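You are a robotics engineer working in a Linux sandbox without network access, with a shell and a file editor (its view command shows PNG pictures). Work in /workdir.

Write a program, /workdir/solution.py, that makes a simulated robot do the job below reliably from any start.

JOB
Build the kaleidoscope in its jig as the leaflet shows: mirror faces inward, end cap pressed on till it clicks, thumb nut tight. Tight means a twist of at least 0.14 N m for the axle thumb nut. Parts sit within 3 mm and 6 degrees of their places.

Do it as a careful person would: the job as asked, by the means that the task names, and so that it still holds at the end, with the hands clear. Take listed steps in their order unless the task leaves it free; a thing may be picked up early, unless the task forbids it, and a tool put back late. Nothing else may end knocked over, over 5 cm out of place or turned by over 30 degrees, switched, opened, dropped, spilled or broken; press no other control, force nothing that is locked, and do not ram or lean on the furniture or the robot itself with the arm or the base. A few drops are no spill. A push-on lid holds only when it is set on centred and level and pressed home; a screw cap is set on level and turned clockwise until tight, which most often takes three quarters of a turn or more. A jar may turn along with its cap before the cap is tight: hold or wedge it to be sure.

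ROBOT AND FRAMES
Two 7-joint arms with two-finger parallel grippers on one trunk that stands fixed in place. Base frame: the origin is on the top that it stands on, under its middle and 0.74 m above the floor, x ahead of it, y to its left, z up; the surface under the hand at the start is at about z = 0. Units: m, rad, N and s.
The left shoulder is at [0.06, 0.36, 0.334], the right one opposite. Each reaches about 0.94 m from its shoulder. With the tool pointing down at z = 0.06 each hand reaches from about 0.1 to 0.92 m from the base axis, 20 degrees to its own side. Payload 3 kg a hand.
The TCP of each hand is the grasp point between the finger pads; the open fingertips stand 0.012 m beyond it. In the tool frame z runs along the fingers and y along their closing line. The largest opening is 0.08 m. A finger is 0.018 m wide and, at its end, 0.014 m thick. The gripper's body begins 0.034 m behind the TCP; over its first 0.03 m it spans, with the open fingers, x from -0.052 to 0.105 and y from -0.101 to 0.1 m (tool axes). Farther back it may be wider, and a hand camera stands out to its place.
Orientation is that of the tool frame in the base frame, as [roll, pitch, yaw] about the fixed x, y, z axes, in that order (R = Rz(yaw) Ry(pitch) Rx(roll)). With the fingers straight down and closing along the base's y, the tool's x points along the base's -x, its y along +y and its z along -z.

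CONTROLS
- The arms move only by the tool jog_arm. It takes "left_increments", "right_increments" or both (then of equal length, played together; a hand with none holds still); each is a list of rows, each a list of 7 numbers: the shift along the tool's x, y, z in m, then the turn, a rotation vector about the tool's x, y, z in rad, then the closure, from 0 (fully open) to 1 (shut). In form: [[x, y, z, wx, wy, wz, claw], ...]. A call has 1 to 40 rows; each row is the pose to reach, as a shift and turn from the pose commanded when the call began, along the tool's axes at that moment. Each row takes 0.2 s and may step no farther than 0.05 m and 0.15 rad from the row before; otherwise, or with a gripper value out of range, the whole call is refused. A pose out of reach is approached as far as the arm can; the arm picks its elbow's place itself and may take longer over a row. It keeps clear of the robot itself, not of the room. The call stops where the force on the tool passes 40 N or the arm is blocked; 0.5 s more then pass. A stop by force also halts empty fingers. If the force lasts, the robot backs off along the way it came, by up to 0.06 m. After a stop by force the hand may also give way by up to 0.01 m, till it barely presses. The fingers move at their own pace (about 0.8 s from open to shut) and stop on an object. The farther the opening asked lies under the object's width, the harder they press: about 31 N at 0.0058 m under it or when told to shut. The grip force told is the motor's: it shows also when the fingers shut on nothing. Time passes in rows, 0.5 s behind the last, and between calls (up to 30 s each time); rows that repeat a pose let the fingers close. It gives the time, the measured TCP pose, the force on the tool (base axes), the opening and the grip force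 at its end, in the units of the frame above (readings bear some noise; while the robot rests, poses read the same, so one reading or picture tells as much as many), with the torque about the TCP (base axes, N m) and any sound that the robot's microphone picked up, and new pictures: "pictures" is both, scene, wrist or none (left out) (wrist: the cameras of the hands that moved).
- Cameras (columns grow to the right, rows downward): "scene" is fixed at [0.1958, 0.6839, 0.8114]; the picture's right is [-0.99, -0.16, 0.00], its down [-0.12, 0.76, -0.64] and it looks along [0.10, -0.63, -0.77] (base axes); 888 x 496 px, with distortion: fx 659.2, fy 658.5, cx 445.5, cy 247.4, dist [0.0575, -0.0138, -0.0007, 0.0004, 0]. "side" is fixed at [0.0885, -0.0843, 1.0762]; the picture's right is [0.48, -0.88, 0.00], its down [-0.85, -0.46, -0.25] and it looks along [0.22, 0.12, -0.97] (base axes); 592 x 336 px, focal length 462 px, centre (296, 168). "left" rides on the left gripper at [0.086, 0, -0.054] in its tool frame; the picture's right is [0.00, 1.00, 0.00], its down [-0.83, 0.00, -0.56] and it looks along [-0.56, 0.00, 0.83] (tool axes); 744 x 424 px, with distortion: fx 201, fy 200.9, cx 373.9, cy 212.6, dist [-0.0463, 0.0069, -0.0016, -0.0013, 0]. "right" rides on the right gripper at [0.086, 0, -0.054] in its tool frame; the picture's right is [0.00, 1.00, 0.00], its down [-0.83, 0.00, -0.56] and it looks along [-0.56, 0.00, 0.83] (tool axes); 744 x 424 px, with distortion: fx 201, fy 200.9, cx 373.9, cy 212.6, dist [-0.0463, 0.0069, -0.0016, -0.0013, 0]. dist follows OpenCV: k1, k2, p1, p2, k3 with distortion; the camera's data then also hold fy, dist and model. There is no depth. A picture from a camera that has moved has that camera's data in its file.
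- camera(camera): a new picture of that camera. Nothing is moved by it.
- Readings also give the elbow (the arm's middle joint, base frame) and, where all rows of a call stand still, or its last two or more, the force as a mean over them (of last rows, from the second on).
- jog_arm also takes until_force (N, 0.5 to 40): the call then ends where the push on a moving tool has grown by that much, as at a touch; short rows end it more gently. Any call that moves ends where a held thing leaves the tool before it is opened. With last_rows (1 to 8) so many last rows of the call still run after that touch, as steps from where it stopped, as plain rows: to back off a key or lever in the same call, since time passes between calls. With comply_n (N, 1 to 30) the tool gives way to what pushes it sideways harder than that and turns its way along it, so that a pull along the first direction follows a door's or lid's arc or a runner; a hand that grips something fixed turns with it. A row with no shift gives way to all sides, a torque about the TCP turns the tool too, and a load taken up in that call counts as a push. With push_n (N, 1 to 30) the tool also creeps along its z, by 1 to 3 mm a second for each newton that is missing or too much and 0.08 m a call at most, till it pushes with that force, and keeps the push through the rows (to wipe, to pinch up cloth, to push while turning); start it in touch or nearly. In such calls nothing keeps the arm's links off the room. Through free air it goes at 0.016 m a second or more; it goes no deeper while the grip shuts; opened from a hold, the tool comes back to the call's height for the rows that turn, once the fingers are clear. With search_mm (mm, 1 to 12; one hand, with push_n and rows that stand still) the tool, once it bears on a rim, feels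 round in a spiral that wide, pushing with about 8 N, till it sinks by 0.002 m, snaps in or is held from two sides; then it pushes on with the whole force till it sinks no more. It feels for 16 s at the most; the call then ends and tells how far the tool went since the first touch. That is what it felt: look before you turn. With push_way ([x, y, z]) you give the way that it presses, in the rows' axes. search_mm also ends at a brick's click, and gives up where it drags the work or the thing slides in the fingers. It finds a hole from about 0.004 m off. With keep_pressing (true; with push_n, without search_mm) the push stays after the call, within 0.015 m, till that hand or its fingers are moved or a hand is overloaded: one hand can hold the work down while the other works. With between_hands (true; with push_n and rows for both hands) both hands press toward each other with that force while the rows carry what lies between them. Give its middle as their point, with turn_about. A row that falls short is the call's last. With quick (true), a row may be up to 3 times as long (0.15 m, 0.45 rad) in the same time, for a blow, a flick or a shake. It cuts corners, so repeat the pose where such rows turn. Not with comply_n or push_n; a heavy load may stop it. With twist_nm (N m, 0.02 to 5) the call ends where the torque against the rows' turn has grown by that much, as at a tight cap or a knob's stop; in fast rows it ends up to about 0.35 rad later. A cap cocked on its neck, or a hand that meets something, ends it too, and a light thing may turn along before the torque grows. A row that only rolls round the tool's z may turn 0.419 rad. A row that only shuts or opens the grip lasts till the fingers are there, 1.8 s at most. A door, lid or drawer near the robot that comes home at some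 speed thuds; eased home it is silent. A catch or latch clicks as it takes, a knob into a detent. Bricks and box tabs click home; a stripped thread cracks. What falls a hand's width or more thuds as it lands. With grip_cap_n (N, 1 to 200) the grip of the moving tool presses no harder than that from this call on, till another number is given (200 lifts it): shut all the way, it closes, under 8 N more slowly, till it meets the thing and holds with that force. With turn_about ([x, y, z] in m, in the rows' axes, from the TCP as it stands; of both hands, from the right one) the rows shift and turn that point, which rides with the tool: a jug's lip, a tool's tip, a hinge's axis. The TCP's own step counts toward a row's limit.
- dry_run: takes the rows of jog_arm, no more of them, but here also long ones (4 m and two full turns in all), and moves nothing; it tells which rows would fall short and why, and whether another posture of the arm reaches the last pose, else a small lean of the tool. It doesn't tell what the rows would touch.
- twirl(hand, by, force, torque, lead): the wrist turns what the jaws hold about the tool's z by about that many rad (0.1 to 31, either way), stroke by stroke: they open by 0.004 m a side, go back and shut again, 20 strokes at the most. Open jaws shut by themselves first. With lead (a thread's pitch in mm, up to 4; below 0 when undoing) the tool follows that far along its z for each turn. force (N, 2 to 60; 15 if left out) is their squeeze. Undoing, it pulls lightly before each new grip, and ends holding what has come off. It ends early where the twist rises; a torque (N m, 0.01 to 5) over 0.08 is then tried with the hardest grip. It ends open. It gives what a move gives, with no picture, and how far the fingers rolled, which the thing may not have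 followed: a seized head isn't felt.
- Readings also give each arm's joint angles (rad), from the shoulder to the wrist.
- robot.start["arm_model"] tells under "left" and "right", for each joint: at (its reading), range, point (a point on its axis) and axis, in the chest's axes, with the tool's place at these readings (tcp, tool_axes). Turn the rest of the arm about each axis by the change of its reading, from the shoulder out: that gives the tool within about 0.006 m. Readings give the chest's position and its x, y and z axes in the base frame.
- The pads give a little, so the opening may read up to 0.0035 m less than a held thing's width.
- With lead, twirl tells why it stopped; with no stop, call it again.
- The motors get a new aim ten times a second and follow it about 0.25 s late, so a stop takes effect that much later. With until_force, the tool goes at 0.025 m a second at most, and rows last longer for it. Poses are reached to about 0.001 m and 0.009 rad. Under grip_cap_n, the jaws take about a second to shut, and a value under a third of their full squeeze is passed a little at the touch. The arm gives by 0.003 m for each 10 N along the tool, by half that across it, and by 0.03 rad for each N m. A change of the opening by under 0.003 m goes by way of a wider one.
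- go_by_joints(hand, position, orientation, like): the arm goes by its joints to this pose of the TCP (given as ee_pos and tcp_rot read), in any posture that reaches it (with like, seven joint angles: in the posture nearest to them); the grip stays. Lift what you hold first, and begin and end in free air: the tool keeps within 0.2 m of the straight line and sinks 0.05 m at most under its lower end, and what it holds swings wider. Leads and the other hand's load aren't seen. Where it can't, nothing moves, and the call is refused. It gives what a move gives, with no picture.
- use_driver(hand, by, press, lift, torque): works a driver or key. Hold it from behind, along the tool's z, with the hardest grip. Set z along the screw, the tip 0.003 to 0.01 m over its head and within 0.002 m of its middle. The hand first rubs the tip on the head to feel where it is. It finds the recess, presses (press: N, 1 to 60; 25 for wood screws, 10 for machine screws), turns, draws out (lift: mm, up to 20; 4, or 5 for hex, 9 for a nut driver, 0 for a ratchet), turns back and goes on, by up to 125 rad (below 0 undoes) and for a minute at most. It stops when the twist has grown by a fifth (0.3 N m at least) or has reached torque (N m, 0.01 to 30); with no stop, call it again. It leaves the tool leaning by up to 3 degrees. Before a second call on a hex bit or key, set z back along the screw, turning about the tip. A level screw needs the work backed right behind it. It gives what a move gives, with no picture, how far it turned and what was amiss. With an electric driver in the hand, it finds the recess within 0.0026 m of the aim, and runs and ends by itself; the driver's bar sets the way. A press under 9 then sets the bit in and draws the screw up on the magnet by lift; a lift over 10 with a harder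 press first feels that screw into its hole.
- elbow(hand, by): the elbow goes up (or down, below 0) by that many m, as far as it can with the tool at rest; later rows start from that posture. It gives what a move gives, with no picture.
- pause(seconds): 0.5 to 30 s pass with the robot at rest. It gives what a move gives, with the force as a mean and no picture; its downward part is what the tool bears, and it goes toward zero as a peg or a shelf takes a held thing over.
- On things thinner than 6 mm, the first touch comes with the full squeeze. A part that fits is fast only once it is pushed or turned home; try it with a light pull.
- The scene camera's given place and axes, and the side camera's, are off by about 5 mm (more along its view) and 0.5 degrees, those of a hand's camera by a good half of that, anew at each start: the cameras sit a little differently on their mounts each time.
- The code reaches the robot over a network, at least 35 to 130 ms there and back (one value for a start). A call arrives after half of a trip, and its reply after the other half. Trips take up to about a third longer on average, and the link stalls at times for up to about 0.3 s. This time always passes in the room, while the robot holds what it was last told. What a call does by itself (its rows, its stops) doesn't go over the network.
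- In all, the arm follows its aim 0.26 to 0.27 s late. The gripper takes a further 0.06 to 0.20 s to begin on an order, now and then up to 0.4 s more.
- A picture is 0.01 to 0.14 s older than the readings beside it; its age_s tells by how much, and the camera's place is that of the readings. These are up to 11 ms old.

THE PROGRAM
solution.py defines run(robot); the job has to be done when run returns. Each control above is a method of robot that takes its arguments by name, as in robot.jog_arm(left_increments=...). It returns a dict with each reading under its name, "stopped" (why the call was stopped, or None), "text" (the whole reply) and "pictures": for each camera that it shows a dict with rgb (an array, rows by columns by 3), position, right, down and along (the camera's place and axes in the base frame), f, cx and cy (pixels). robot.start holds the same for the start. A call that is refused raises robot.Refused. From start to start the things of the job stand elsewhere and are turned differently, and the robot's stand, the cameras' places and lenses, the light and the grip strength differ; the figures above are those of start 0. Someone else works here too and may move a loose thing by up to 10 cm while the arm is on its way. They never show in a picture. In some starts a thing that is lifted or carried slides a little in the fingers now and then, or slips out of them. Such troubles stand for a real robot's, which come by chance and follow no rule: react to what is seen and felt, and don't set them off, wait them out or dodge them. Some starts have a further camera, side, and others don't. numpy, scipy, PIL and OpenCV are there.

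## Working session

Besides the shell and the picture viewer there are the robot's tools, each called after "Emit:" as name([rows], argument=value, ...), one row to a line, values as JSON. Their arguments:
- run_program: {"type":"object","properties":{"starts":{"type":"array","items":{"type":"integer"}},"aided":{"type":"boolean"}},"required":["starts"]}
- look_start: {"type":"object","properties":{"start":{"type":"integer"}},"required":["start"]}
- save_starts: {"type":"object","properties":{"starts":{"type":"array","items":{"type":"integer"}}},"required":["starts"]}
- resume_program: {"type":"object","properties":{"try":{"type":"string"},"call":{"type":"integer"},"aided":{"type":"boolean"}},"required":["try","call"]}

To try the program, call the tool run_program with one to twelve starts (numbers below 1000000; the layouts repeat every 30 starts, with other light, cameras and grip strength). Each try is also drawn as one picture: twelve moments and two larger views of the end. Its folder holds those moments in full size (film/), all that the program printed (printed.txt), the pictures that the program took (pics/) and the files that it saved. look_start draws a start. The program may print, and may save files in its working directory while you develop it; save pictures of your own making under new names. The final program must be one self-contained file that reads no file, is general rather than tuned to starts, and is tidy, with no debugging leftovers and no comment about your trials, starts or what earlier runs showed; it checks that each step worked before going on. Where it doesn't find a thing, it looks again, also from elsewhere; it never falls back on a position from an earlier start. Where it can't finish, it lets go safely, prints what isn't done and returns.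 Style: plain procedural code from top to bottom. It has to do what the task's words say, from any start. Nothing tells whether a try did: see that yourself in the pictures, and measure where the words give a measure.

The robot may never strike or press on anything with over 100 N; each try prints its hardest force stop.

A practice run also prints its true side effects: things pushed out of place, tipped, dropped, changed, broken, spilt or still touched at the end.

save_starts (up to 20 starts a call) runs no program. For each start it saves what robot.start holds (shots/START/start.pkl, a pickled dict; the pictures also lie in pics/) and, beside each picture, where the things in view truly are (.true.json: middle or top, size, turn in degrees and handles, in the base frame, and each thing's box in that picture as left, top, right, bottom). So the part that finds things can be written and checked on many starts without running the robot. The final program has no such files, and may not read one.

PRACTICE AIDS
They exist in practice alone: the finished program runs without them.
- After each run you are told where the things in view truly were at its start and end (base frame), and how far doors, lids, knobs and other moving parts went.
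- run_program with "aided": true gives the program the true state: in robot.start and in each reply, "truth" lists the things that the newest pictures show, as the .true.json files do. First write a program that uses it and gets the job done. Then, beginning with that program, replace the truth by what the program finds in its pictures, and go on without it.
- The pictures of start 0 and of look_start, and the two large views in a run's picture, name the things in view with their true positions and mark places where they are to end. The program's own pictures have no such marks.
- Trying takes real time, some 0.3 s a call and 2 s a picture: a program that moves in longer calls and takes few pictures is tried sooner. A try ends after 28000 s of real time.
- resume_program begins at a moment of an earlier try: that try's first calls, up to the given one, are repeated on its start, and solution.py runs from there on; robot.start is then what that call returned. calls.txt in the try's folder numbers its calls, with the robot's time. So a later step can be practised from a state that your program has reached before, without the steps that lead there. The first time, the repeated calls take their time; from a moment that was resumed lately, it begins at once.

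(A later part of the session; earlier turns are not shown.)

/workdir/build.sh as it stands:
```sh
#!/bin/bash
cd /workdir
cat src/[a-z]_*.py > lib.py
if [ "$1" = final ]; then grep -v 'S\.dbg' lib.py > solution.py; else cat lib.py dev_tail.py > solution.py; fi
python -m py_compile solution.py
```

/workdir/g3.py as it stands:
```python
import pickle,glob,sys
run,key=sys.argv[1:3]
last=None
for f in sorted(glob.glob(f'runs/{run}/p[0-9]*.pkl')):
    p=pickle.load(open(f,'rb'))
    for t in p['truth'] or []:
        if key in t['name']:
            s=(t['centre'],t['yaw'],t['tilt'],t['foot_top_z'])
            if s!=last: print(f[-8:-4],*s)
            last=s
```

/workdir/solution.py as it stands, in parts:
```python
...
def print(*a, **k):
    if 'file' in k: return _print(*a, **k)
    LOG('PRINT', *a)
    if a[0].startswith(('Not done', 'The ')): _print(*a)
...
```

Emit:
run_program(starts=[133,134,136,137,138,141,142,143,144,145,146,147], aided=true)

```text
start 133: the program ran to its end; ended at 330 s after 204 calls; force stops 0; side effects: none; picture: runs/061_start133/film.png
truly, at the start (base frame, m): mirror strip middle [0.349, 0.0, 0.077], turned -90.0 degrees; mirror strip middle [0.349, 0.065, 0.077], turned -90.0 degrees; mirror strip middle [0.349, 0.13, 0.077], turned -90.0 degrees; red colour wheel middle [0.47, -0.451, 0.019], turned 137.0 degrees; green colour wheel middle [0.323, -0.221, 0.019], turned -169.0 degrees; black spacer middle [0.218, -0.396, 0.017], turned 125.0 degrees; brass end cap middle [0.232, -0.089, 0.024], turned -77.0 degrees; axle thumb nut middle [0.294, -0.469, 0.019], turned 34.0 degrees; kaleidoscope barrel middle [0.367, -0.13, 0.106], turned -90.0 degrees; kaleidoscope leaflet middle [0.68, -0.035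, 0.133], turned -88.0 degrees; kaleidoscope work board middle [0.37, -0.13, 0.021], turned -90.0 degrees
truly, at the end (base frame, m): mirror strip middle [0.382, -0.13, 0.076], turned -90.0 degrees; mirror strip middle [0.364, -0.14, 0.076], turned 150.0 degrees; mirror strip middle [0.365, -0.119, 0.076], turned 30.0 degrees; red colour wheel middle [0.47, -0.451, 0.019], turned 136.0 degrees; green colour wheel middle [0.323, -0.221, 0.019], turned -169.0 degrees; black spacer middle [0.218, -0.396, 0.017], turned 125.0 degrees; brass end cap middle [0.362, -0.13, 0.134], turned -90.0 degrees; axle thumb nut middle [0.294, -0.469, 0.019], turned 34.0 degrees
The kaleidoscope is built.

start 134: the program ran to its end; ended at 377 s after 226 calls; force stops 0; side effects: none; picture: runs/061_start134/film.png
truly, at the start (base frame, m): mirror strip middle [0.349, 0.05, 0.077], turned -90.0 degrees; mirror strip middle [0.349, 0.115, 0.077], turned -90.0 degrees; mirror strip middle [0.349, 0.18, 0.077], turned -90.0 degrees; red colour wheel middle [0.231, -0.321, 0.019], turned -131.0 degrees; green colour wheel middle [0.475, -0.076, 0.019], turned 161.0 degrees; black spacer middle [0.26, -0.037, 0.017], turned 145.0 degrees; brass end cap middle [0.427, 0.039, 0.024], turned -127.0 degrees; axle thumb nut middle [0.485, -0.295, 0.019], turned -80.0 degrees; kaleidoscope leaflet middle [0.688, -0.018, 0.133], turned -90.0 degrees; kaleidoscope barrel middle [0.367, -0.08, 0.106], turned -90.0 degrees
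truly, at the end (base frame, m): mirror strip middle [0.382, -0.08, 0.076], turned -90.0 degrees; mirror strip middle [0.364, -0.09, 0.076], turned 149.0 degrees; mirror strip middle [0.365, -0.069, 0.076], turned 30.0 degrees; red colour wheel middle [0.231, -0.321, 0.019], turned -131.0 degrees; green colour wheel middle [0.475, -0.076, 0.019], turned 161.0 degrees; black spacer middle [0.26, -0.037, 0.017], turned 145.0 degrees; brass end cap middle [0.362, -0.08, 0.134], turned -90.0 degrees; axle thumb nut middle [0.485, -0.295, 0.019], turned -80.0 degrees
The kaleidoscope is built.

start 136: the program ran to its end; ended at 332 s after 214 calls; force stops 0; side effects: none; picture: runs/061_start136/film.png
truly, at the start (base frame, m): mirror strip middle [0.299, 0.1, 0.077], turned -90.0 degrees; mirror strip middle [0.299, 0.165, 0.077], turned -90.0 degrees; mirror strip middle [0.299, 0.23, 0.077], turned -90.0 degrees; red colour wheel middle [0.198, -0.252, 0.019], turned -153.0 degrees; green colour wheel middle [0.395, -0.319, 0.019], turned -134.0 degrees; black spacer middle [0.458, -0.071, 0.017], turned 105.0 degrees; brass end cap middle [0.412, 0.067, 0.024], turned 58.0 degrees; axle thumb nut middle [0.278, -0.322, 0.019], turned 64.0 degrees; kaleidoscope leaflet middle [0.609, -0.036, 0.133], turned -92.0 degrees
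truly, at the end (base frame, m): mirror strip middle [0.333, -0.029, 0.076], turned -90.0 degrees; mirror strip middle [0.315, -0.04, 0.076], turned 150.0 degrees; mirror strip middle [0.315, -0.019, 0.076], turned -150.0 degrees; red colour wheel middle [0.198, -0.252, 0.019], turned -153.0 degrees; green colour wheel middle [0.395, -0.319, 0.019], turned -134.0 degrees; black spacer middle [0.458, -0.071, 0.017], turned 105.0 degrees; brass end cap middle [0.325, -0.022, 0.134], turned 150.0 degrees; axle thumb nut middle [0.278, -0.322, 0.019], turned 64.0 degrees
The kaleidoscope is built.

start 137: the program ran to its end; ended at 416 s after 252 calls; force stops 0; side effects: none; picture: runs/061_start137/film.png
truly, at the start (base frame, m): mirror strip middle [0.349, 0.05, 0.077], turned -90.0 degrees; mirror strip middle [0.349, 0.115, 0.077], turned -90.0 degrees; mirror strip middle [0.349, 0.18, 0.077], turned -90.0 degrees; red colour wheel middle [0.445, -0.359, 0.019], turned 178.0 degrees; green colour wheel middle [0.238, -0.008, 0.019], turned -169.0 degrees; black spacer middle [0.342, -0.161, 0.017], turned 121.0 degrees; brass end cap middle [0.279, -0.262, 0.024], turned 93.0 degrees; axle thumb nut middle [0.217, -0.195, 0.019], turned 57.0 degrees; kaleidoscope leaflet middle [0.673, -0.089, 0.133], turned -86.0 degrees; kaleidoscope barrel middle [0.367, -0.08, 0.106], turned -90.0 degrees
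truly, at the end (base frame, m): mirror strip middle [0.382, -0.079, 0.076], turned -90.0 degrees; mirror strip middle [0.364, -0.09, 0.076], turned 150.0 degrees; mirror strip middle [0.364, -0.069, 0.076], turned 30.0 degrees; red colour wheel middle [0.445, -0.359, 0.019], turned 178.0 degrees; green colour wheel middle [0.238, -0.008, 0.019], turned -169.0 degrees; black spacer middle [0.342, -0.161, 0.017], turned 121.0 degrees; brass end cap middle [0.374, -0.072, 0.134], turned 150.0 degrees; axle thumb nut middle [0.217, -0.195, 0.019], turned 57.0 degrees
The kaleidoscope is built.

start 138: the program ran to its end; ended at 491 s after 247 calls; force stops 0; side effects: none; picture: runs/061_start138/film.png
truly, at the start (base frame, m): mirror strip middle [0.349, 0.05, 0.077], turned -90.0 degrees; mirror strip middle [0.349, 0.115, 0.077], turned -90.0 degrees; mirror strip middle [0.349, 0.18, 0.077], turned -90.0 degrees; red colour wheel middle [0.212, -0.106, 0.019], turned -117.0 degrees; green colour wheel middle [0.213, -0.334, 0.019], turned -121.0 degrees; black spacer middle [0.459, -0.22, 0.017], turned -97.0 degrees; brass end cap middle [0.252, 0.054, 0.024], turned -94.0 degrees; axle thumb nut middle [0.473, -0.097, 0.019], turned 166.0 degrees; kaleidoscope leaflet middle [0.669, -0.119, 0.133], turned -92.0 degrees; kaleidoscope barrel middle [0.367, -0.08, 0.106], turned -90.0 degrees; kaleidoscope work board middle [0.37, -0.08, 0.021], turned -90.0 degrees
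truly, at the end (base frame, m): mirror strip middle [0.382, -0.08, 0.076], turned -90.0 degrees; mirror strip middle [0.364, -0.09, 0.076], turned 149.0 degrees; mirror strip middle [0.365, -0.069, 0.076], turned 30.0 degrees; red colour wheel middle [0.212, -0.106, 0.019], turned -117.0 degrees; green colour wheel middle [0.213, -0.334, 0.019], turned -121.0 degrees; black spacer middle [0.459, -0.22, 0.017], turned -98.0 degrees; brass end cap middle [0.374, -0.073, 0.134], turned 150.0 degrees; axle thumb nut middle [0.473, -0.097, 0.019], turned 166.0 degrees
The kaleidoscope is built.

start 141: the program ran to its end; ended at 502 s after 350 calls; force stops 0; side effects: none; picture: runs/061_start141/film.png
truly, at the start (base frame, m): mirror strip middle [0.349, 0.0, 0.077], turned -90.0 degrees; mirror strip middle [0.349, 0.065, 0.077], turned -90.0 degrees; mirror strip middle [0.349, 0.13, 0.077], turned -90.0 degrees; red colour wheel middle [0.478, -0.33, 0.019], turned -144.0 degrees; green colour wheel middle [0.462, 0.004, 0.019], turned 10.0 degrees; black spacer middle [0.223, -0.212, 0.017], turned -42.0 degrees; brass end cap middle [0.269, 0.025, 0.024], turned 75.0 degrees; axle thumb nut middle [0.443, -0.148, 0.019], turned -44.0 degrees; kaleidoscope leaflet middle [0.664, -0.118, 0.133], turned -89.0 degrees; kaleidoscope barrel middle [0.367, -0.13, 0.106], turned -90.0 degrees; kaleidoscope work board middle [0.37, -0.13, 0.021], turned -90.0 degrees
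truly, at the end (base frame, m): mirror strip middle [0.382, -0.13, 0.076], turned -90.0 degrees; mirror strip middle [0.365, -0.141, 0.076], turned 150.0 degrees; mirror strip middle [0.365, -0.12, 0.076], turned 30.0 degrees; red colour wheel middle [0.478, -0.33, 0.019], turned -144.0 degrees; green colour wheel middle [0.462, 0.004, 0.019], turned 10.0 degrees; black spacer middle [0.223, -0.212, 0.017], turned -43.0 degrees; brass end cap middle [0.375, -0.138, 0.134], turned 31.0 degrees; axle thumb nut middle [0.443, -0.148, 0.019], turned -44.0 degrees
The kaleidoscope is built.

start 142: the program ran to its end; ended at 356 s after 221 calls; force stops 0; side effects: none; picture: runs/061_start142/film.png
truly, at the start (base frame, m): mirror strip middle [0.299, 0.1, 0.077], turned -90.0 degrees; mirror strip middle [0.299, 0.165, 0.077], turned -90.0 degrees; mirror strip middle [0.299, 0.23, 0.077], turned -90.0 degrees; red colour wheel middle [0.221, -0.059, 0.019], turned -165.0 degrees; green colour wheel middle [0.406, -0.137, 0.019], turned 137.0 degrees; black spacer middle [0.208, 0.053, 0.017], turned 151.0 degrees; brass end cap middle [0.198, 0.169, 0.024], turned -70.0 degrees; axle thumb nut middle [0.156, -0.147, 0.019], turned 3.0 degrees; kaleidoscope leaflet middle [0.621, -0.052, 0.133], turned -92.0 degrees; kaleidoscope barrel middle [0.317, -0.03, 0.106], turned -90.0 degrees; kaleidoscope work board middle [0.32, -0.03, 0.021], turned -90.0 degrees
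truly, at the end (base frame, m): mirror strip middle [0.332, -0.029, 0.076], turned -89.0 degrees; mirror strip middle [0.314, -0.04, 0.076], turned 151.0 degrees; mirror strip middle [0.314, -0.02, 0.076], turned 31.0 degrees; red colour wheel middle [0.221, -0.059, 0.019], turned -165.0 degrees; green colour wheel middle [0.406, -0.137, 0.019], turned 137.0 degrees; black spacer middle [0.208, 0.053, 0.017], turned 151.0 degrees; brass end cap middle [0.324, -0.037, 0.134], turned 30.0 degrees; axle thumb nut middle [0.156, -0.147, 0.019], turned 3.0 degrees
The kaleidoscope is built.

start 143: the program ran to its end; ended at 324 s after 205 calls; force stops 0; side effects: none; picture: runs/061_start143/film.png
truly, at the start (base frame, m): mirror strip middle [0.299, 0.15, 0.077], turned -90.0 degrees; mirror strip middle [0.299, 0.215, 0.077], turned -90.0 degrees; mirror strip middle [0.299, 0.28, 0.077], turned -90.0 degrees; red colour wheel middle [0.288, -0.278, 0.019], turned -105.0 degrees; green colour wheel middle [0.361, -0.085, 0.019], turned 69.0 degrees; black spacer middle [0.242, -0.041, 0.017], turned -44.0 degrees; brass end cap middle [0.217, 0.055, 0.024], turned -62.0 degrees; axle thumb nut middle [0.202, -0.167, 0.019], turned 171.0 degrees; kaleidoscope leaflet middle [0.622, 0.095, 0.133], turned -95.0 degrees; kaleidoscope barrel middle [0.317, 0.02, 0.106], turned -90.0 degrees
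truly, at the end (base frame, m): mirror strip middle [0.333, 0.021, 0.076], turned -90.0 degrees; mirror strip middle [0.315, 0.01, 0.076], turned 150.0 degrees; mirror strip middle [0.314, 0.031, 0.076], turned 30.0 degrees; red colour wheel middle [0.288, -0.278, 0.019], turned -105.0 degrees; green colour wheel middle [0.361, -0.085, 0.019], turned 69.0 degrees; black spacer middle [0.242, -0.041, 0.017], turned -44.0 degrees; brass end cap middle [0.312, 0.02, 0.134], turned -90.0 degrees; axle thumb nut middle [0.202, -0.167, 0.019], turned 171.0 degrees
The kaleidoscope is built.

start 144: the program ran to its end; ended at 330 s after 219 calls; force stops 0; side effects: none; picture: runs/061_start144/film.png
truly, at the start (base frame, m): mirror strip middle [0.299, 0.1, 0.077], turned -90.0 degrees; mirror strip middle [0.299, 0.165, 0.077], turned -90.0 degrees; mirror strip middle [0.299, 0.23, 0.077], turned -90.0 degrees; red colour wheel middle [0.437, -0.235, 0.019], turned -106.0 degrees; green colour wheel middle [0.422, 0.031, 0.019], turned 66.0 degrees; black spacer middle [0.175, -0.284, 0.017], turned 123.0 degrees; brass end cap middle [0.228, -0.074, 0.024], turned 107.0 degrees; axle thumb nut middle [0.407, -0.092, 0.019], turned 47.0 degrees; kaleidoscope leaflet middle [0.635, -0.017, 0.133], turned -91.0 degrees; kaleidoscope barrel middle [0.317, -0.03, 0.106], turned -90.0 degrees; kaleidoscope work board middle [0.32, -0.03, 0.021], turned -90.0 degrees
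truly, at the end (base frame, m): mirror strip middle [0.332, -0.029, 0.076], turned -90.0 degrees; mirror strip middle [0.315, -0.039, 0.076], turned 150.0 degrees; mirror strip middle [0.315, -0.019, 0.076], turned -150.0 degrees; red colour wheel middle [0.437, -0.235, 0.019], turned -106.0 degrees; green colour wheel middle [0.422, 0.031, 0.019], turned 66.0 degrees; black spacer middle [0.175, -0.284, 0.017], turned 123.0 degrees; brass end cap middle [0.324, -0.022, 0.134], turned 150.0 degrees; axle thumb nut middle [0.407, -0.092, 0.019], turned 47.0 degrees
The kaleidoscope is built.

start 145: the program ran to its end; ended at 411 s after 234 calls; force stops 0; side effects: none; picture: runs/061_start145/film.png
truly, at the start (base frame, m): mirror strip middle [0.349, 0.15, 0.077], turned -90.0 degrees; mirror strip middle [0.349, 0.215, 0.077], turned -90.0 degrees; mirror strip middle [0.349, 0.28, 0.077], turned -90.0 degrees; red colour wheel middle [0.479, -0.096, 0.019], turned 145.0 degrees; green colour wheel middle [0.269, -0.338, 0.019], turned -147.0 degrees; black spacer middle [0.223, -0.07, 0.017], turned -104.0 degrees; brass end cap middle [0.243, 0.141, 0.024], turned -57.0 degrees; axle thumb nut middle [0.501, -0.226, 0.019], turned -82.0 degrees; kaleidoscope leaflet middle [0.675, -0.036, 0.133], turned -91.0 degrees; kaleidoscope barrel middle [0.367, 0.02, 0.106], turned -90.0 degrees
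truly, at the end (base frame, m): mirror strip middle [0.382, 0.02, 0.076], turned -90.0 degrees; mirror strip middle [0.364, 0.01, 0.076], turned 150.0 degrees; mirror strip middle [0.364, 0.031, 0.076], turned -151.0 degrees; red colour wheel middle [0.479, -0.096, 0.019], turned 145.0 degrees; green colour wheel middle [0.269, -0.338, 0.019], turned -147.0 degrees; black spacer middle [0.223, -0.07, 0.017], turned -104.0 degrees; brass end cap middle [0.362, 0.02, 0.134], turned -90.0 degrees; axle thumb nut middle [0.501, -0.226, 0.019], turned -82.0 degrees
The kaleidoscope is built.

start 146: the program ran to its end; ended at 340 s after 222 calls; force stops 0; side effects: none; picture: runs/061_start146/film.png
truly, at the start (base frame, m): mirror strip middle [0.349, 0.05, 0.077], turned -90.0 degrees; mirror strip middle [0.349, 0.115, 0.077], turned -90.0 degrees; mirror strip middle [0.349, 0.18, 0.077], turned -90.0 degrees; red colour wheel middle [0.504, -0.328, 0.019], turned 124.0 degrees; green colour wheel middle [0.311, -0.196, 0.019], turned 117.0 degrees; black spacer middle [0.38, -0.019, 0.017], turned 47.0 degrees; brass end cap middle [0.495, -0.134, 0.024], turned 116.0 degrees; axle thumb nut middle [0.214, -0.179, 0.019], turned -71.0 degrees; kaleidoscope leaflet middle [0.679, -0.08, 0.133], turned -90.0 degrees; kaleidoscope barrel middle [0.367, -0.08, 0.106], turned -90.0 degrees
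truly, at the end (base frame, m): mirror strip middle [0.365, -0.069, 0.076], turned -150.0 degrees; red colour wheel middle [0.504, -0.328, 0.019], turned 124.0 degrees; green colour wheel middle [0.311, -0.196, 0.019], turned 117.0 degrees; black spacer middle [0.38, -0.019, 0.017], turned 47.0 degrees; brass end cap middle [0.362, -0.079, 0.134], turned -90.0 degrees; axle thumb nut middle [0.214, -0.179, 0.019], turned -71.0 degrees
The kaleidoscope is built.

start 147: the program ran to its end; ended at 453 s after 280 calls; force stops 0; side effects: none; picture: runs/061_start147/film.png
truly, at the start (base frame, m): mirror strip middle [0.299, 0.1, 0.077], turned -90.0 degrees; mirror strip middle [0.299, 0.165, 0.077], turned -90.0 degrees; mirror strip middle [0.299, 0.23, 0.077], turned -90.0 degrees; red colour wheel middle [0.454, -0.156, 0.019], turned 15.0 degrees; green colour wheel middle [0.205, -0.258, 0.019], turned 173.0 degrees; black spacer middle [0.275, -0.215, 0.017], turned -131.0 degrees; brass end cap middle [0.429, 0.118, 0.024], turned 101.0 degrees; axle thumb nut middle [0.411, -0.005, 0.019], turned 57.0 degrees; kaleidoscope leaflet middle [0.626, 0.0, 0.133], turned -91.0 degrees; kaleidoscope barrel middle [0.317, -0.03, 0.106], turned -90.0 degrees; kaleidoscope work board middle [0.32, -0.03, 0.021], turned -90.0 degrees
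truly, at the end (base frame, m): mirror strip middle [0.332, -0.03, 0.076], turned -90.0 degrees; mirror strip middle [0.315, -0.04, 0.076], turned 150.0 degrees; mirror strip middle [0.314, -0.019, 0.076], turned 30.0 degrees; red colour wheel middle [0.454, -0.156, 0.019], turned 15.0 degrees; green colour wheel middle [0.205, -0.258, 0.019], turned 173.0 degrees; black spacer middle [0.275, -0.215, 0.017], turned -131.0 degrees; brass end cap middle [0.324, -0.023, 0.134], turned 150.0 degrees; axle thumb nut middle [0.411, -0.005, 0.019], turned 57.0 degrees
The kaleidoscope is built.
```

```bash
cd /workdir; cat dev.json; for s in 136 144 145 146; do echo == $s; python g3.py 061_start$s mirror 2>&1 | tail -8; done
```

```text
{"exp":"x_inject.py","drop":["mirror 3"],"range":[0.11,0.3],"time":350,"until":"cap"}
== 136
p033 [0.315, -0.04, 0.076] 149.0 0 [0.015, 0.137]
p033 [0.314, -0.02, 0.076] -152.0 180 [0.015, 0.137]
p034 [0.333, -0.029, 0.076] -90.0 1 [0.015, 0.137]
p034 [0.315, -0.04, 0.076] 150.0 1 [0.015, 0.137]
p034 [0.315, -0.019, 0.076] -150.0 179 [0.015, 0.137]
p035 [0.333, -0.029, 0.076] -90.0 0 [0.015, 0.137]
p035 [0.315, -0.04, 0.076] 150.0 0 [0.015, 0.137]
p035 [0.315, -0.019, 0.076] -150.0 180 [0.015, 0.137]
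== 144
p036 [0.313, -0.04, 0.076] 150.0 0 [0.015, 0.137]
p036 [0.314, -0.019, 0.076] -150.0 180 [0.015, 0.137]
p037 [0.332, -0.029, 0.076] -90.0 0 [0.015, 0.137]
p037 [0.315, -0.039, 0.076] 150.0 0 [0.015, 0.137]
p037 [0.315, -0.019, 0.076] -150.0 180 [0.015, 0.137]
p038 [0.332, -0.029, 0.076] -90.0 0 [0.015, 0.137]
p038 [0.315, -0.039, 0.076] 150.0 0 [0.015, 0.137]
p038 [0.315, -0.019, 0.076] -150.0 180 [0.015, 0.137]
== 145
p037 [0.364, 0.01, 0.076] 150.0 0 [0.015, 0.137]
p037 [0.364, 0.031, 0.076] -151.0 180 [0.015, 0.137]
p038 [0.382, 0.02, 0.076] -90.0 0 [0.015, 0.137]
p038 [0.364, 0.01, 0.076] 150.0 0 [0.015, 0.137]
p038 [0.364, 0.031, 0.076] -151.0 180 [0.015, 0.137]
p039 [0.382, 0.02, 0.076] -90.0 0 [0.015, 0.137]
p039 [0.364, 0.01, 0.076] 150.0 0 [0.015, 0.137]
p039 [0.364, 0.031, 0.076] -151.0 180 [0.015, 0.137]
== 146
p032 [0.364, -0.091, 0.076] 150.0 0 [0.015, 0.137]
p032 [0.364, -0.07, 0.076] -150.0 180 [0.015, 0.137]
p033 [0.383, -0.08, 0.076] -90.0 0 [0.015, 0.137]
p033 [0.365, -0.091, 0.076] 150.0 0 [0.015, 0.137]
p033 [0.365, -0.07, 0.076] -150.0 180 [0.015, 0.137]
p034 [0.382, -0.079, 0.076] -90.0 0 [0.015, 0.137]
p034 [0.365, -0.09, 0.076] 150.0 0 [0.015, 0.137]
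p034 [0.365, -0.069, 0.076] -150.0 180 [0.015, 0.137]
```

```bash
cd /workdir; ls runs | tail -15; ls runs/061_start136; grep PRINT runs/061_start136/log.txt | tail -40; diff -r src src_1425
```

```text
060_start220
060_start221
060_start222
061_start133
061_start134
061_start136
061_start137
061_start138
061_start141
061_start142
061_start143
061_start144
061_start145
061_start146
061_start147
calls.txt
film
film.png
log.txt
p001.pkl
p002.pkl
p003.pkl
p004.pkl
p005.pkl
p006.pkl
p007.pkl
p008.pkl
p009.pkl
p010.pkl
p011.pkl
p012.pkl
p013.pkl
p014.pkl
p015.pkl
p016.pkl
p017.pkl
p018.pkl
p019.pkl
p020.pkl
p021.pkl
p022.pkl
p023.pkl
p024.pkl
p025.pkl
p026.pkl
p027.pkl
p028.pkl
p029.pkl
p030.pkl
p031.pkl
p032.pkl
p033.pkl
p034.pkl
p035.pkl
pics
printed.txt
solution.py
state_cap.pkl
state_mirror_1.pkl
state_mirror_2.pkl
state_mirror_3.pkl
state_survey.pkl
PRINT mirror 3: the part has slipped out of the fingers
PRINT The kaleidoscope is built.
diff -r src/h_hand.py src_1425/h_hand.py
311d310
<     cost += 30 * (name in MIRRORS) * np.maximum(0.13 - room_gap(spots), 0)
319,326d317
< def regrip_cost(name, spot, heading):
<     """What it costs to lay a mirror flat at a spot, by how few of the grips that suit its seat have room there."""
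<     mirror = thing('mirror', laid(thing('mirror', pose(turn=rot('z', heading) @ rot('y', -90))), spot))
<     grips = mirror_grips(mirror)[0]
<     works = mirror.frame @ grips[np.isfinite(seat_costs(name, grips).min(0))]
<     return 4 / (1 + np.sum(hand_gap(shifted(works, 0.002 * UP), 0.044, load=False) > 0.0055))
< 
< 
339,345c330,334
<     for (rank, spot), yaw in product(enumerate(free_spots(name)), range(0, 360, 30)):
<         cost = rank / 2 + (regrip_cost(name, spot, yaw + heading_of(turns[angles.argmin()])) if name in MIRRORS else 0)
<         for choice, lift in product(choices, (0, 0.012)):
<             if not lift or angles[choice] > 30:
<                 frames.append(laid(thing(item.kind, pose(turn=rot('z', yaw) @ turns[choice])), spot + lift * UP))
<                 turned = abs(np.degrees(rotvec(frames[-1][:3, :3] @ item.frame[:3, :3].T)[2]))
<                 costs.append(cost + max(np.sqrt(angles[choice]) / 1.5, angles[choice] / 10) + 25 * lift + abs(turned - turn) / (90 if turn else 900))
---
>     for (rank, spot), choice, yaw, lift in product(enumerate(free_spots(name)), choices, range(0, 360, 30), (0, 0.012)):
>         if not lift or angles[choice] > 30:
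>             frames.append(laid(thing(item.kind, pose(turn=rot('z', yaw) @ turns[choice])), spot + lift * UP))
>             turned = abs(np.degrees(rotvec(frames[-1][:3, :3] @ item.frame[:3, :3].T)[2]))
>             costs.append(max(np.sqrt(angles[choice]) / 1.5, angles[choice] / 10) + 25 * lift + rank / 2 + abs(turned - turn) / (90 if turn else 900))
```

```bash
cd /workdir; echo '{}' > dev.json; ./build.sh final; cp solution.py final_1524.py; rm -rf src_1524; cp -r src src_1524; diff solution.py final_1425.py; python -m pyflakes solution.py 2>&1 | head; python -c "import ast;ast.parse(open('solution.py').read())"; grep -nE "open\(|pickle|json|truth|import " solution.py; wc solution.py
```

```text
1466d1465
<     cost += 30 * (name in MIRRORS) * np.maximum(0.13 - room_gap(spots), 0)
1474,1481d1472
< def regrip_cost(name, spot, heading):
<     """What it costs to lay a mirror flat at a spot, by how few of the grips that suit its seat have room there."""
<     mirror = thing('mirror', laid(thing('mirror', pose(turn=rot('z', heading) @ rot('y', -90))), spot))
<     grips = mirror_grips(mirror)[0]
<     works = mirror.frame @ grips[np.isfinite(seat_costs(name, grips).min(0))]
<     return 4 / (1 + np.sum(hand_gap(shifted(works, 0.002 * UP), 0.044, load=False) > 0.0055))
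< 
< 
1494,1500c1485,1489
<     for (rank, spot), yaw in product(enumerate(free_spots(name)), range(0, 360, 30)):
<         cost = rank / 2 + (regrip_cost(name, spot, yaw + heading_of(turns[angles.argmin()])) if name in MIRRORS else 0)
<         for choice, lift in product(choices, (0, 0.012)):
<             if not lift or angles[choice] > 30:
<                 frames.append(laid(thing(item.kind, pose(turn=rot('z', yaw) @ turns[choice])), spot + lift * UP))
<                 turned = abs(np.degrees(rotvec(frames[-1][:3, :3] @ item.frame[:3, :3].T)[2]))
<                 costs.append(cost + max(np.sqrt(angles[choice]) / 1.5, angles[choice] / 10) + 25 * lift + abs(turned - turn) / (90 if turn else 900))
---
>     for (rank, spot), choice, yaw, lift in product(enumerate(free_spots(name)), choices, range(0, 360, 30), (0, 0.012)):
>         if not lift or angles[choice] > 30:
>             frames.append(laid(thing(item.kind, pose(turn=rot('z', yaw) @ turns[choice])), spot + lift * UP))
>             turned = abs(np.degrees(rotvec(frames[-1][:3, :3] @ item.frame[:3, :3].T)[2]))
>             costs.append(max(np.sqrt(angles[choice]) / 1.5, angles[choice] / 10) + 25 * lift + rank / 2 + abs(turned - turn) / (90 if turn else 900))
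python3.13: No module named pyflakes
2:from collections import Counter
3:from itertools import product
4:from types import SimpleNamespace
6:import cv2
7:import numpy as np
8:from scipy.ndimage import gaussian_filter1d, maximum_filter1d
9:from scipy.spatial.transform import Rotation
 1812 11854 89810 solution.py
```

Emit:
run_program(starts=[223,224,225,226,227,228,229,230,231,232,233,234], aided=false)

```text
start 223: the program ran to its end; ended at 780 s after 393 calls; force stops 0; side effects: none; picture: runs/062_start223/film.png
truly, at the start (base frame, m): mirror strip middle [0.349, 0.0, 0.077], turned -90.0 degrees; mirror strip middle [0.349, 0.065, 0.077], turned -90.0 degrees; mirror strip middle [0.349, 0.13, 0.077], turned -90.0 degrees; red colour wheel middle [0.47, -0.451, 0.019], turned 137.0 degrees; green colour wheel middle [0.323, -0.221, 0.019], turned -169.0 degrees; black spacer middle [0.218, -0.396, 0.017], turned 125.0 degrees; brass end cap middle [0.232, -0.089, 0.024], turned -77.0 degrees; axle thumb nut middle [0.294, -0.469, 0.019], turned 34.0 degrees; kaleidoscope leaflet middle [0.68, -0.035, 0.133], turned -88.0 degrees; kaleidoscope barrel middle [0.367, -0.13, 0.106], turned -90.0 degrees
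truly, at the end (base frame, m): mirror strip middle [0.382, -0.13, 0.076], turned -91.0 degrees; mirror strip middle [0.364, -0.14, 0.076], turned 149.0 degrees; mirror strip middle [0.364, -0.119, 0.076], turned 29.0 degrees; red colour wheel middle [0.393, -0.13, 0.158], turned -91.0 degrees; green colour wheel middle [0.393, -0.13, 0.182], turned -91.0 degrees; brass end cap middle [0.374, -0.137, 0.134], turned 29.0 degrees; axle thumb nut middle [0.393, -0.13, 0.197], turned -7.0 degrees
green wheel: the fingers touched something on the way to the green wheel
The nut is tight at 0.23 N m.
The kaleidoscope is built.

start 224: the program ran to its end; ended at 723 s after 354 calls; force stops 0; side effects: none; picture: runs/062_start224/film.png
truly, at the start (base frame, m): mirror strip middle [0.349, 0.05, 0.077], turned -90.0 degrees; mirror strip middle [0.349, 0.115, 0.077], turned -90.0 degrees; mirror strip middle [0.349, 0.18, 0.077], turned -90.0 degrees; red colour wheel middle [0.231, -0.321, 0.019], turned -131.0 degrees; green colour wheel middle [0.475, -0.076, 0.019], turned 161.0 degrees; black spacer middle [0.26, -0.037, 0.017], turned 145.0 degrees; brass end cap middle [0.427, 0.039, 0.024], turned -127.0 degrees; axle thumb nut middle [0.485, -0.295, 0.019], turned -80.0 degrees; kaleidoscope leaflet middle [0.688, -0.018, 0.133], turned -90.0 degrees; kaleidoscope barrel middle [0.367, -0.08, 0.106], turned -90.0 degrees; kaleidoscope work board middle [0.37, -0.08, 0.021], turned -90.0 degrees
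truly, at the end (base frame, m): mirror strip middle [0.382, -0.08, 0.076], turned -91.0 degrees; mirror strip middle [0.364, -0.091, 0.076], turned 149.0 degrees; mirror strip middle [0.365, -0.069, 0.076], turned 29.0 degrees; red colour wheel middle [0.393, -0.08, 0.158], turned -91.0 degrees; green colour wheel middle [0.393, -0.08, 0.182], turned -90.0 degrees; black spacer middle [0.393, -0.08, 0.17], turned 165.0 degrees; brass end cap middle [0.374, -0.087, 0.134], turned 29.0 degrees; axle thumb nut middle [0.393, -0.08, 0.197], turned -141.0 degrees
The nut is tight at 0.25 N m.
The kaleidoscope is built.

start 225: the program ran to its end; ended at 1028 s after 545 calls; force stops 0; side effects: none; picture: runs/062_start225/film.png
truly, at the start (base frame, m): mirror strip middle [0.299, 0.0, 0.077], turned -90.0 degrees; mirror strip middle [0.299, 0.065, 0.077], turned -90.0 degrees; mirror strip middle [0.299, 0.13, 0.077], turned -90.0 degrees; red colour wheel middle [0.243, -0.402, 0.019], turned -112.0 degrees; green colour wheel middle [0.199, -0.161, 0.019], turned -13.0 degrees; black spacer middle [0.175, -0.071, 0.017], turned -168.0 degrees; brass end cap middle [0.424, -0.085, 0.024], turned 65.0 degrees; axle thumb nut middle [0.141, -0.435, 0.012], turned -90.0 degrees; kaleidoscope leaflet middle [0.618, -0.055, 0.133], turned -95.0 degrees; kaleidoscope barrel middle [0.317, -0.13, 0.106], turned -90.0 degrees
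truly, at the end (base frame, m): mirror strip middle [0.332, -0.13, 0.076], turned -91.0 degrees; mirror strip middle [0.314, -0.14, 0.076], turned 150.0 degrees; mirror strip middle [0.314, -0.119, 0.076], turned 29.0 degrees; red colour wheel middle [0.343, -0.13, 0.158], turned -92.0 degrees; green colour wheel middle [0.343, -0.13, 0.182], turned -93.0 degrees; brass end cap middle [0.312, -0.13, 0.134], turned -91.0 degrees; axle thumb nut middle [0.343, -0.13, 0.197], turned 107.0 degrees
nut: the nut does not lie as it did
nut: the arm fell short in a straight move
nut: the part has slipped out of the fingers
The nut is tight at 0.29 N m.
The kaleidoscope is built.

start 226: the program ran to its end; ended at 676 s after 330 calls; force stops 0; side effects: none; picture: runs/062_start226/film.png
truly, at the start (base frame, m): mirror strip middle [0.299, 0.1, 0.077], turned -90.0 degrees; mirror strip middle [0.299, 0.165, 0.077], turned -90.0 degrees; mirror strip middle [0.299, 0.23, 0.077], turned -90.0 degrees; red colour wheel middle [0.198, -0.252, 0.019], turned -153.0 degrees; green colour wheel middle [0.395, -0.319, 0.019], turned -134.0 degrees; black spacer middle [0.458, -0.071, 0.017], turned 105.0 degrees; brass end cap middle [0.412, 0.067, 0.024], turned 58.0 degrees; axle thumb nut middle [0.278, -0.322, 0.019], turned 64.0 degrees; kaleidoscope leaflet middle [0.609, -0.036, 0.133], turned -92.0 degrees
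truly, at the end (base frame, m): mirror strip middle [0.331, -0.029, 0.076], turned -90.0 degrees; mirror strip middle [0.314, -0.041, 0.076], turned 150.0 degrees; mirror strip middle [0.313, -0.02, 0.076], turned 30.0 degrees; red colour wheel middle [0.342, -0.03, 0.158], turned -90.0 degrees; green colour wheel middle [0.342, -0.03, 0.182], turned -90.0 degrees; brass end cap middle [0.324, -0.023, 0.134], turned 149.0 degrees; axle thumb nut middle [0.342, -0.03, 0.197], turned 144.0 degrees
The nut is tight at 0.24 N m.
The kaleidoscope is built.

start 227: the program ran to its end; ended at 893 s after 435 calls; force stops 0; side effects: none; picture: runs/062_start227/film.png
truly, at the start (base frame, m): mirror strip middle [0.349, 0.05, 0.077], turned -90.0 degrees; mirror strip middle [0.349, 0.115, 0.077], turned -90.0 degrees; mirror strip middle [0.349, 0.18, 0.077], turned -90.0 degrees; red colour wheel middle [0.445, -0.359, 0.019], turned 178.0 degrees; green colour wheel middle [0.238, -0.008, 0.019], turned -169.0 degrees; black spacer middle [0.342, -0.161, 0.017], turned 121.0 degrees; brass end cap middle [0.279, -0.263, 0.024], turned 93.0 degrees; axle thumb nut middle [0.217, -0.195, 0.019], turned 57.0 degrees; kaleidoscope leaflet middle [0.673, -0.09, 0.133], turned -86.0 degrees; kaleidoscope barrel middle [0.367, -0.08, 0.106], turned -90.0 degrees; kaleidoscope work board middle [0.37, -0.08, 0.021], turned -90.0 degrees
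truly, at the end (base frame, m): mirror strip middle [0.382, -0.08, 0.076], turned -91.0 degrees; mirror strip middle [0.363, -0.09, 0.076], turned 149.0 degrees; mirror strip middle [0.364, -0.07, 0.076], turned 29.0 degrees; red colour wheel middle [0.392, -0.08, 0.158], turned -91.0 degrees; green colour wheel middle [0.392, -0.08, 0.182], turned -89.0 degrees; black spacer middle [0.392, -0.08, 0.17], turned 131.0 degrees; brass end cap middle [0.374, -0.073, 0.134], turned 149.0 degrees; axle thumb nut middle [0.393, -0.08, 0.197], turned 57.0 degrees
mirror 3: the mirror does not find its groove
spacer: the spacer does not lie as it did
spacer: the spacer does not lie as it did
spacer: the spacer seems to be out of reach
The nut is tight at 0.28 N m.
The kaleidoscope is built.

start 228: the program ran to its end; ended at 769 s after 377 calls; force stops 0; side effects: none; picture: runs/062_start228/film.png
truly, at the start (base frame, m): mirror strip middle [0.349, 0.05, 0.077], turned -90.0 degrees; mirror strip middle [0.349, 0.115, 0.077], turned -90.0 degrees; mirror strip middle [0.349, 0.18, 0.077], turned -90.0 degrees; red colour wheel middle [0.212, -0.106, 0.019], turned -117.0 degrees; green colour wheel middle [0.213, -0.334, 0.019], turned -121.0 degrees; black spacer middle [0.459, -0.22, 0.017], turned -97.0 degrees; brass end cap middle [0.252, 0.054, 0.024], turned -94.0 degrees; axle thumb nut middle [0.473, -0.097, 0.019], turned 166.0 degrees; kaleidoscope leaflet middle [0.669, -0.119, 0.133], turned -92.0 degrees; kaleidoscope barrel middle [0.367, -0.08, 0.106], turned -90.0 degrees
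truly, at the end (base frame, m): mirror strip middle [0.382, -0.08, 0.076], turned -91.0 degrees; mirror strip middle [0.364, -0.09, 0.076], turned 149.0 degrees; mirror strip middle [0.364, -0.07, 0.076], turned 29.0 degrees; red colour wheel middle [0.392, -0.08, 0.158], turned -92.0 degrees; green colour wheel middle [0.392, -0.08, 0.182], turned -92.0 degrees; brass end cap middle [0.374, -0.087, 0.134], turned 29.0 degrees; axle thumb nut middle [0.393, -0.08, 0.197], turned -135.0 degrees
The nut is tight at 0.23 N m.
The kaleidoscope is built.

start 229: the program ran to its end; ended at 702 s after 348 calls; force stops 0; side effects: none; picture: runs/062_start229/film.png
truly, at the start (base frame, m): mirror strip middle [0.349, 0.15, 0.077], turned -90.0 degrees; mirror strip middle [0.349, 0.215, 0.077], turned -90.0 degrees; mirror strip middle [0.349, 0.28, 0.077], turned -90.0 degrees; red colour wheel middle [0.326, -0.225, 0.019], turned -49.0 degrees; green colour wheel middle [0.46, -0.289, 0.019], turned 171.0 degrees; black spacer middle [0.51, -0.159, 0.017], turned -67.0 degrees; brass end cap middle [0.222, -0.316, 0.024], turned -112.0 degrees; axle thumb nut middle [0.491, -0.021, 0.019], turned -74.0 degrees; kaleidoscope barrel middle [0.367, 0.02, 0.106], turned -90.0 degrees; kaleidoscope leaflet middle [0.665, -0.021, 0.133], turned -89.0 degrees; kaleidoscope work board middle [0.37, 0.02, 0.021], turned -90.0 degrees
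truly, at the end (base frame, m): mirror strip middle [0.382, 0.019, 0.076], turned -90.0 degrees; mirror strip middle [0.363, 0.01, 0.076], turned 150.0 degrees; mirror strip middle [0.364, 0.03, 0.076], turned 30.0 degrees; red colour wheel middle [0.392, 0.02, 0.158], turned -91.0 degrees; green colour wheel middle [0.392, 0.02, 0.182], turned -91.0 degrees; black spacer middle [0.392, 0.02, 0.17], turned -108.0 degrees; brass end cap middle [0.374, 0.013, 0.134], turned 29.0 degrees; axle thumb nut middle [0.393, 0.02, 0.197], turned -167.0 degrees
nut: the part has slipped out of the fingers
The nut is tight at 0.27 N m.
The kaleidoscope is built.

start 230: the program ran to its end; ended at 778 s after 392 calls; force stops 0; side effects: none; picture: runs/062_start230/film.png
truly, at the start (base frame, m): mirror strip middle [0.299, 0.0, 0.077], turned -90.0 degrees; mirror strip middle [0.299, 0.065, 0.077], turned -90.0 degrees; mirror strip middle [0.299, 0.13, 0.077], turned -90.0 degrees; red colour wheel middle [0.236, -0.281, 0.019], turned 100.0 degrees; green colour wheel middle [0.407, -0.263, 0.019], turned 92.0 degrees; black spacer middle [0.339, -0.477, 0.017], turned -82.0 degrees; brass end cap middle [0.262, -0.488, 0.024], turned -73.0 degrees; axle thumb nut middle [0.451, -0.182, 0.019], turned 23.0 degrees; kaleidoscope leaflet middle [0.618, -0.125, 0.133], turned -92.0 degrees; kaleidoscope barrel middle [0.317, -0.13, 0.106], turned -90.0 degrees; kaleidoscope work board middle [0.32, -0.13, 0.021], turned -90.0 degrees
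truly, at the end (base frame, m): mirror strip middle [0.332, -0.13, 0.076], turned -90.0 degrees; mirror strip middle [0.314, -0.14, 0.076], turned 149.0 degrees; mirror strip middle [0.314, -0.12, 0.076], turned 29.0 degrees; red colour wheel middle [0.342, -0.13, 0.158], turned -89.0 degrees; green colour wheel middle [0.342, -0.13, 0.182], turned -90.0 degrees; black spacer middle [0.342, -0.13, 0.17], turned 148.0 degrees; brass end cap middle [0.324, -0.123, 0.134], turned 149.0 degrees; axle thumb nut middle [0.343, -0.13, 0.197], turned 70.0 degrees
mirror 3: the part touched something on the way to its seat
cap: the cap does not lie as it did
The nut is tight at 0.28 N m.
The kaleidoscope is built.

start 231: the program ran to its end; ended at 802 s after 410 calls; force stops 0; side effects: none; picture: runs/062_start231/film.png
truly, at the start (base frame, m): mirror strip middle [0.349, 0.0, 0.077], turned -90.0 degrees; mirror strip middle [0.349, 0.065, 0.077], turned -90.0 degrees; mirror strip middle [0.349, 0.13, 0.077], turned -90.0 degrees; red colour wheel middle [0.478, -0.33, 0.019], turned -144.0 degrees; green colour wheel middle [0.462, 0.004, 0.019], turned 10.0 degrees; black spacer middle [0.223, -0.212, 0.017], turned -42.0 degrees; brass end cap middle [0.269, 0.025, 0.024], turned 75.0 degrees; axle thumb nut middle [0.443, -0.148, 0.019], turned -44.0 degrees; kaleidoscope leaflet middle [0.664, -0.118, 0.133], turned -89.0 degrees; kaleidoscope barrel middle [0.367, -0.13, 0.106], turned -90.0 degrees
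truly, at the end (base frame, m): mirror strip middle [0.381, -0.13, 0.076], turned -90.0 degrees; mirror strip middle [0.363, -0.14, 0.076], turned 150.0 degrees; mirror strip middle [0.364, -0.12, 0.076], turned 30.0 degrees; red colour wheel middle [0.392, -0.13, 0.158], turned -89.0 degrees; green colour wheel middle [0.392, -0.13, 0.182], turned -89.0 degrees; brass end cap middle [0.361, -0.13, 0.134], turned -90.0 degrees; axle thumb nut middle [0.393, -0.13, 0.197], turned -34.0 degrees
The nut is tight at 0.22 N m.
The kaleidoscope is built.

start 232: the program ran to its end; ended at 714 s after 328 calls; force stops 0; side effects: none; picture: runs/062_start232/film.png
truly, at the start (base frame, m): mirror strip middle [0.299, 0.1, 0.077], turned -90.0 degrees; mirror strip middle [0.299, 0.165, 0.077], turned -90.0 degrees; mirror strip middle [0.299, 0.23, 0.077], turned -90.0 degrees; red colour wheel middle [0.221, -0.059, 0.019], turned -165.0 degrees; green colour wheel middle [0.406, -0.137, 0.019], turned 137.0 degrees; black spacer middle [0.208, 0.053, 0.017], turned 151.0 degrees; brass end cap middle [0.198, 0.169, 0.024], turned -70.0 degrees; axle thumb nut middle [0.156, -0.147, 0.019], turned 3.0 degrees; kaleidoscope leaflet middle [0.621, -0.052, 0.133], turned -92.0 degrees; kaleidoscope barrel middle [0.317, -0.03, 0.106], turned -90.0 degrees; kaleidoscope work board middle [0.32, -0.03, 0.021], turned -90.0 degrees
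truly, at the end (base frame, m): mirror strip middle [0.332, -0.03, 0.076], turned -91.0 degrees; mirror strip middle [0.314, -0.04, 0.076], turned 149.0 degrees; mirror strip middle [0.314, -0.02, 0.076], turned 29.0 degrees; red colour wheel middle [0.343, -0.03, 0.158], turned -93.0 degrees; green colour wheel middle [0.343, -0.03, 0.182], turned -93.0 degrees; brass end cap middle [0.324, -0.023, 0.134], turned 149.0 degrees; axle thumb nut middle [0.343, -0.03, 0.197], turned 82.0 degrees
The nut is tight at 0.32 N m.
The kaleidoscope is built.

start 233: the program ran to its end; ended at 733 s after 360 calls; force stops 0; side effects: none; picture: runs/062_start233/film.png
truly, at the start (base frame, m): mirror strip middle [0.299, 0.15, 0.077], turned -90.0 degrees; mirror strip middle [0.299, 0.215, 0.077], turned -90.0 degrees; mirror strip middle [0.299, 0.28, 0.077], turned -90.0 degrees; red colour wheel middle [0.288, -0.278, 0.019], turned -105.0 degrees; green colour wheel middle [0.361, -0.085, 0.019], turned 69.0 degrees; black spacer middle [0.242, -0.041, 0.017], turned -44.0 degrees; brass end cap middle [0.217, 0.055, 0.024], turned -62.0 degrees; axle thumb nut middle [0.202, -0.167, 0.019], turned 171.0 degrees; kaleidoscope leaflet middle [0.622, 0.095, 0.133], turned -95.0 degrees; kaleidoscope barrel middle [0.317, 0.02, 0.106], turned -90.0 degrees; kaleidoscope work board middle [0.32, 0.02, 0.021], turned -90.0 degrees
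truly, at the end (base frame, m): mirror strip middle [0.331, 0.021, 0.076], turned -90.0 degrees; mirror strip middle [0.313, 0.01, 0.076], turned 150.0 degrees; mirror strip middle [0.313, 0.03, 0.076], turned 30.0 degrees; red colour wheel middle [0.342, 0.02, 0.158], turned -91.0 degrees; green colour wheel middle [0.342, 0.02, 0.182], turned -91.0 degrees; brass end cap middle [0.311, 0.02, 0.134], turned -90.0 degrees; axle thumb nut middle [0.342, 0.02, 0.197], turned -149.0 degrees
mirror 2: the mirror sticks in its groove
The nut is tight at 0.22 N m.
The kaleidoscope is built.

start 234: the program ran to its end; ended at 758 s after 390 calls; force stops 0; side effects: none; picture: runs/062_start234/film.png
truly, at the start (base frame, m): mirror strip middle [0.299, 0.1, 0.077], turned -90.0 degrees; mirror strip middle [0.299, 0.165, 0.077], turned -90.0 degrees; mirror strip middle [0.299, 0.23, 0.077], turned -90.0 degrees; red colour wheel middle [0.437, -0.235, 0.019], turned -106.0 degrees; green colour wheel middle [0.422, 0.031, 0.019], turned 66.0 degrees; black spacer middle [0.175, -0.284, 0.017], turned 123.0 degrees; brass end cap middle [0.228, -0.074, 0.024], turned 107.0 degrees; axle thumb nut middle [0.407, -0.092, 0.019], turned 47.0 degrees; kaleidoscope leaflet middle [0.635, -0.018, 0.133], turned -91.0 degrees; kaleidoscope barrel middle [0.317, -0.03, 0.106], turned -90.0 degrees; kaleidoscope work board middle [0.32, -0.03, 0.021], turned -90.0 degrees
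truly, at the end (base frame, m): mirror strip middle [0.332, -0.03, 0.076], turned -91.0 degrees; mirror strip middle [0.314, -0.04, 0.076], turned 149.0 degrees; mirror strip middle [0.314, -0.02, 0.076], turned 29.0 degrees; red colour wheel middle [0.343, -0.03, 0.158], turned -92.0 degrees; green colour wheel middle [0.343, -0.03, 0.182], turned -91.0 degrees; brass end cap middle [0.324, -0.023, 0.134], turned 149.0 degrees; axle thumb nut middle [0.343, -0.03, 0.197], turned -32.0 degrees
The nut is tight at 0.24 N m.
The kaleidoscope is built.
```

```bash
cd /workdir; cmp solution.py final_1524.py && echo same; cmp solution.py runs/062_start223/solution.py && echo same_as_run; ls runs/062_start225/film | tail -5; python - <<'E'
from PIL import Image
import glob
im=Image.open('runs/062_start225/film.png'); print(im.size)
E
for s in 225 227 229 230 233; do echo == $s; grep -inE "thud|drop|stopped" runs/062_start$s/log.txt | cut -c1-200 | head -8; done
```

```text
same
same_as_run
07_441s.png
08_611s.png
09_716s.png
10_868s.png
11_1028s.png
(1280, 1000)
== 225
== 227
== 229
== 230
== 233grep: runs/062_start225/log.txt: No such file or directory
grep: runs/062_start227/log.txt: No such file or directory
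grep: runs/062_start229/log.txt: No such file or directory
grep: runs/062_start230/log.txt: No such file or directory
grep: runs/062_start233/log.txt: No such file or directory
```

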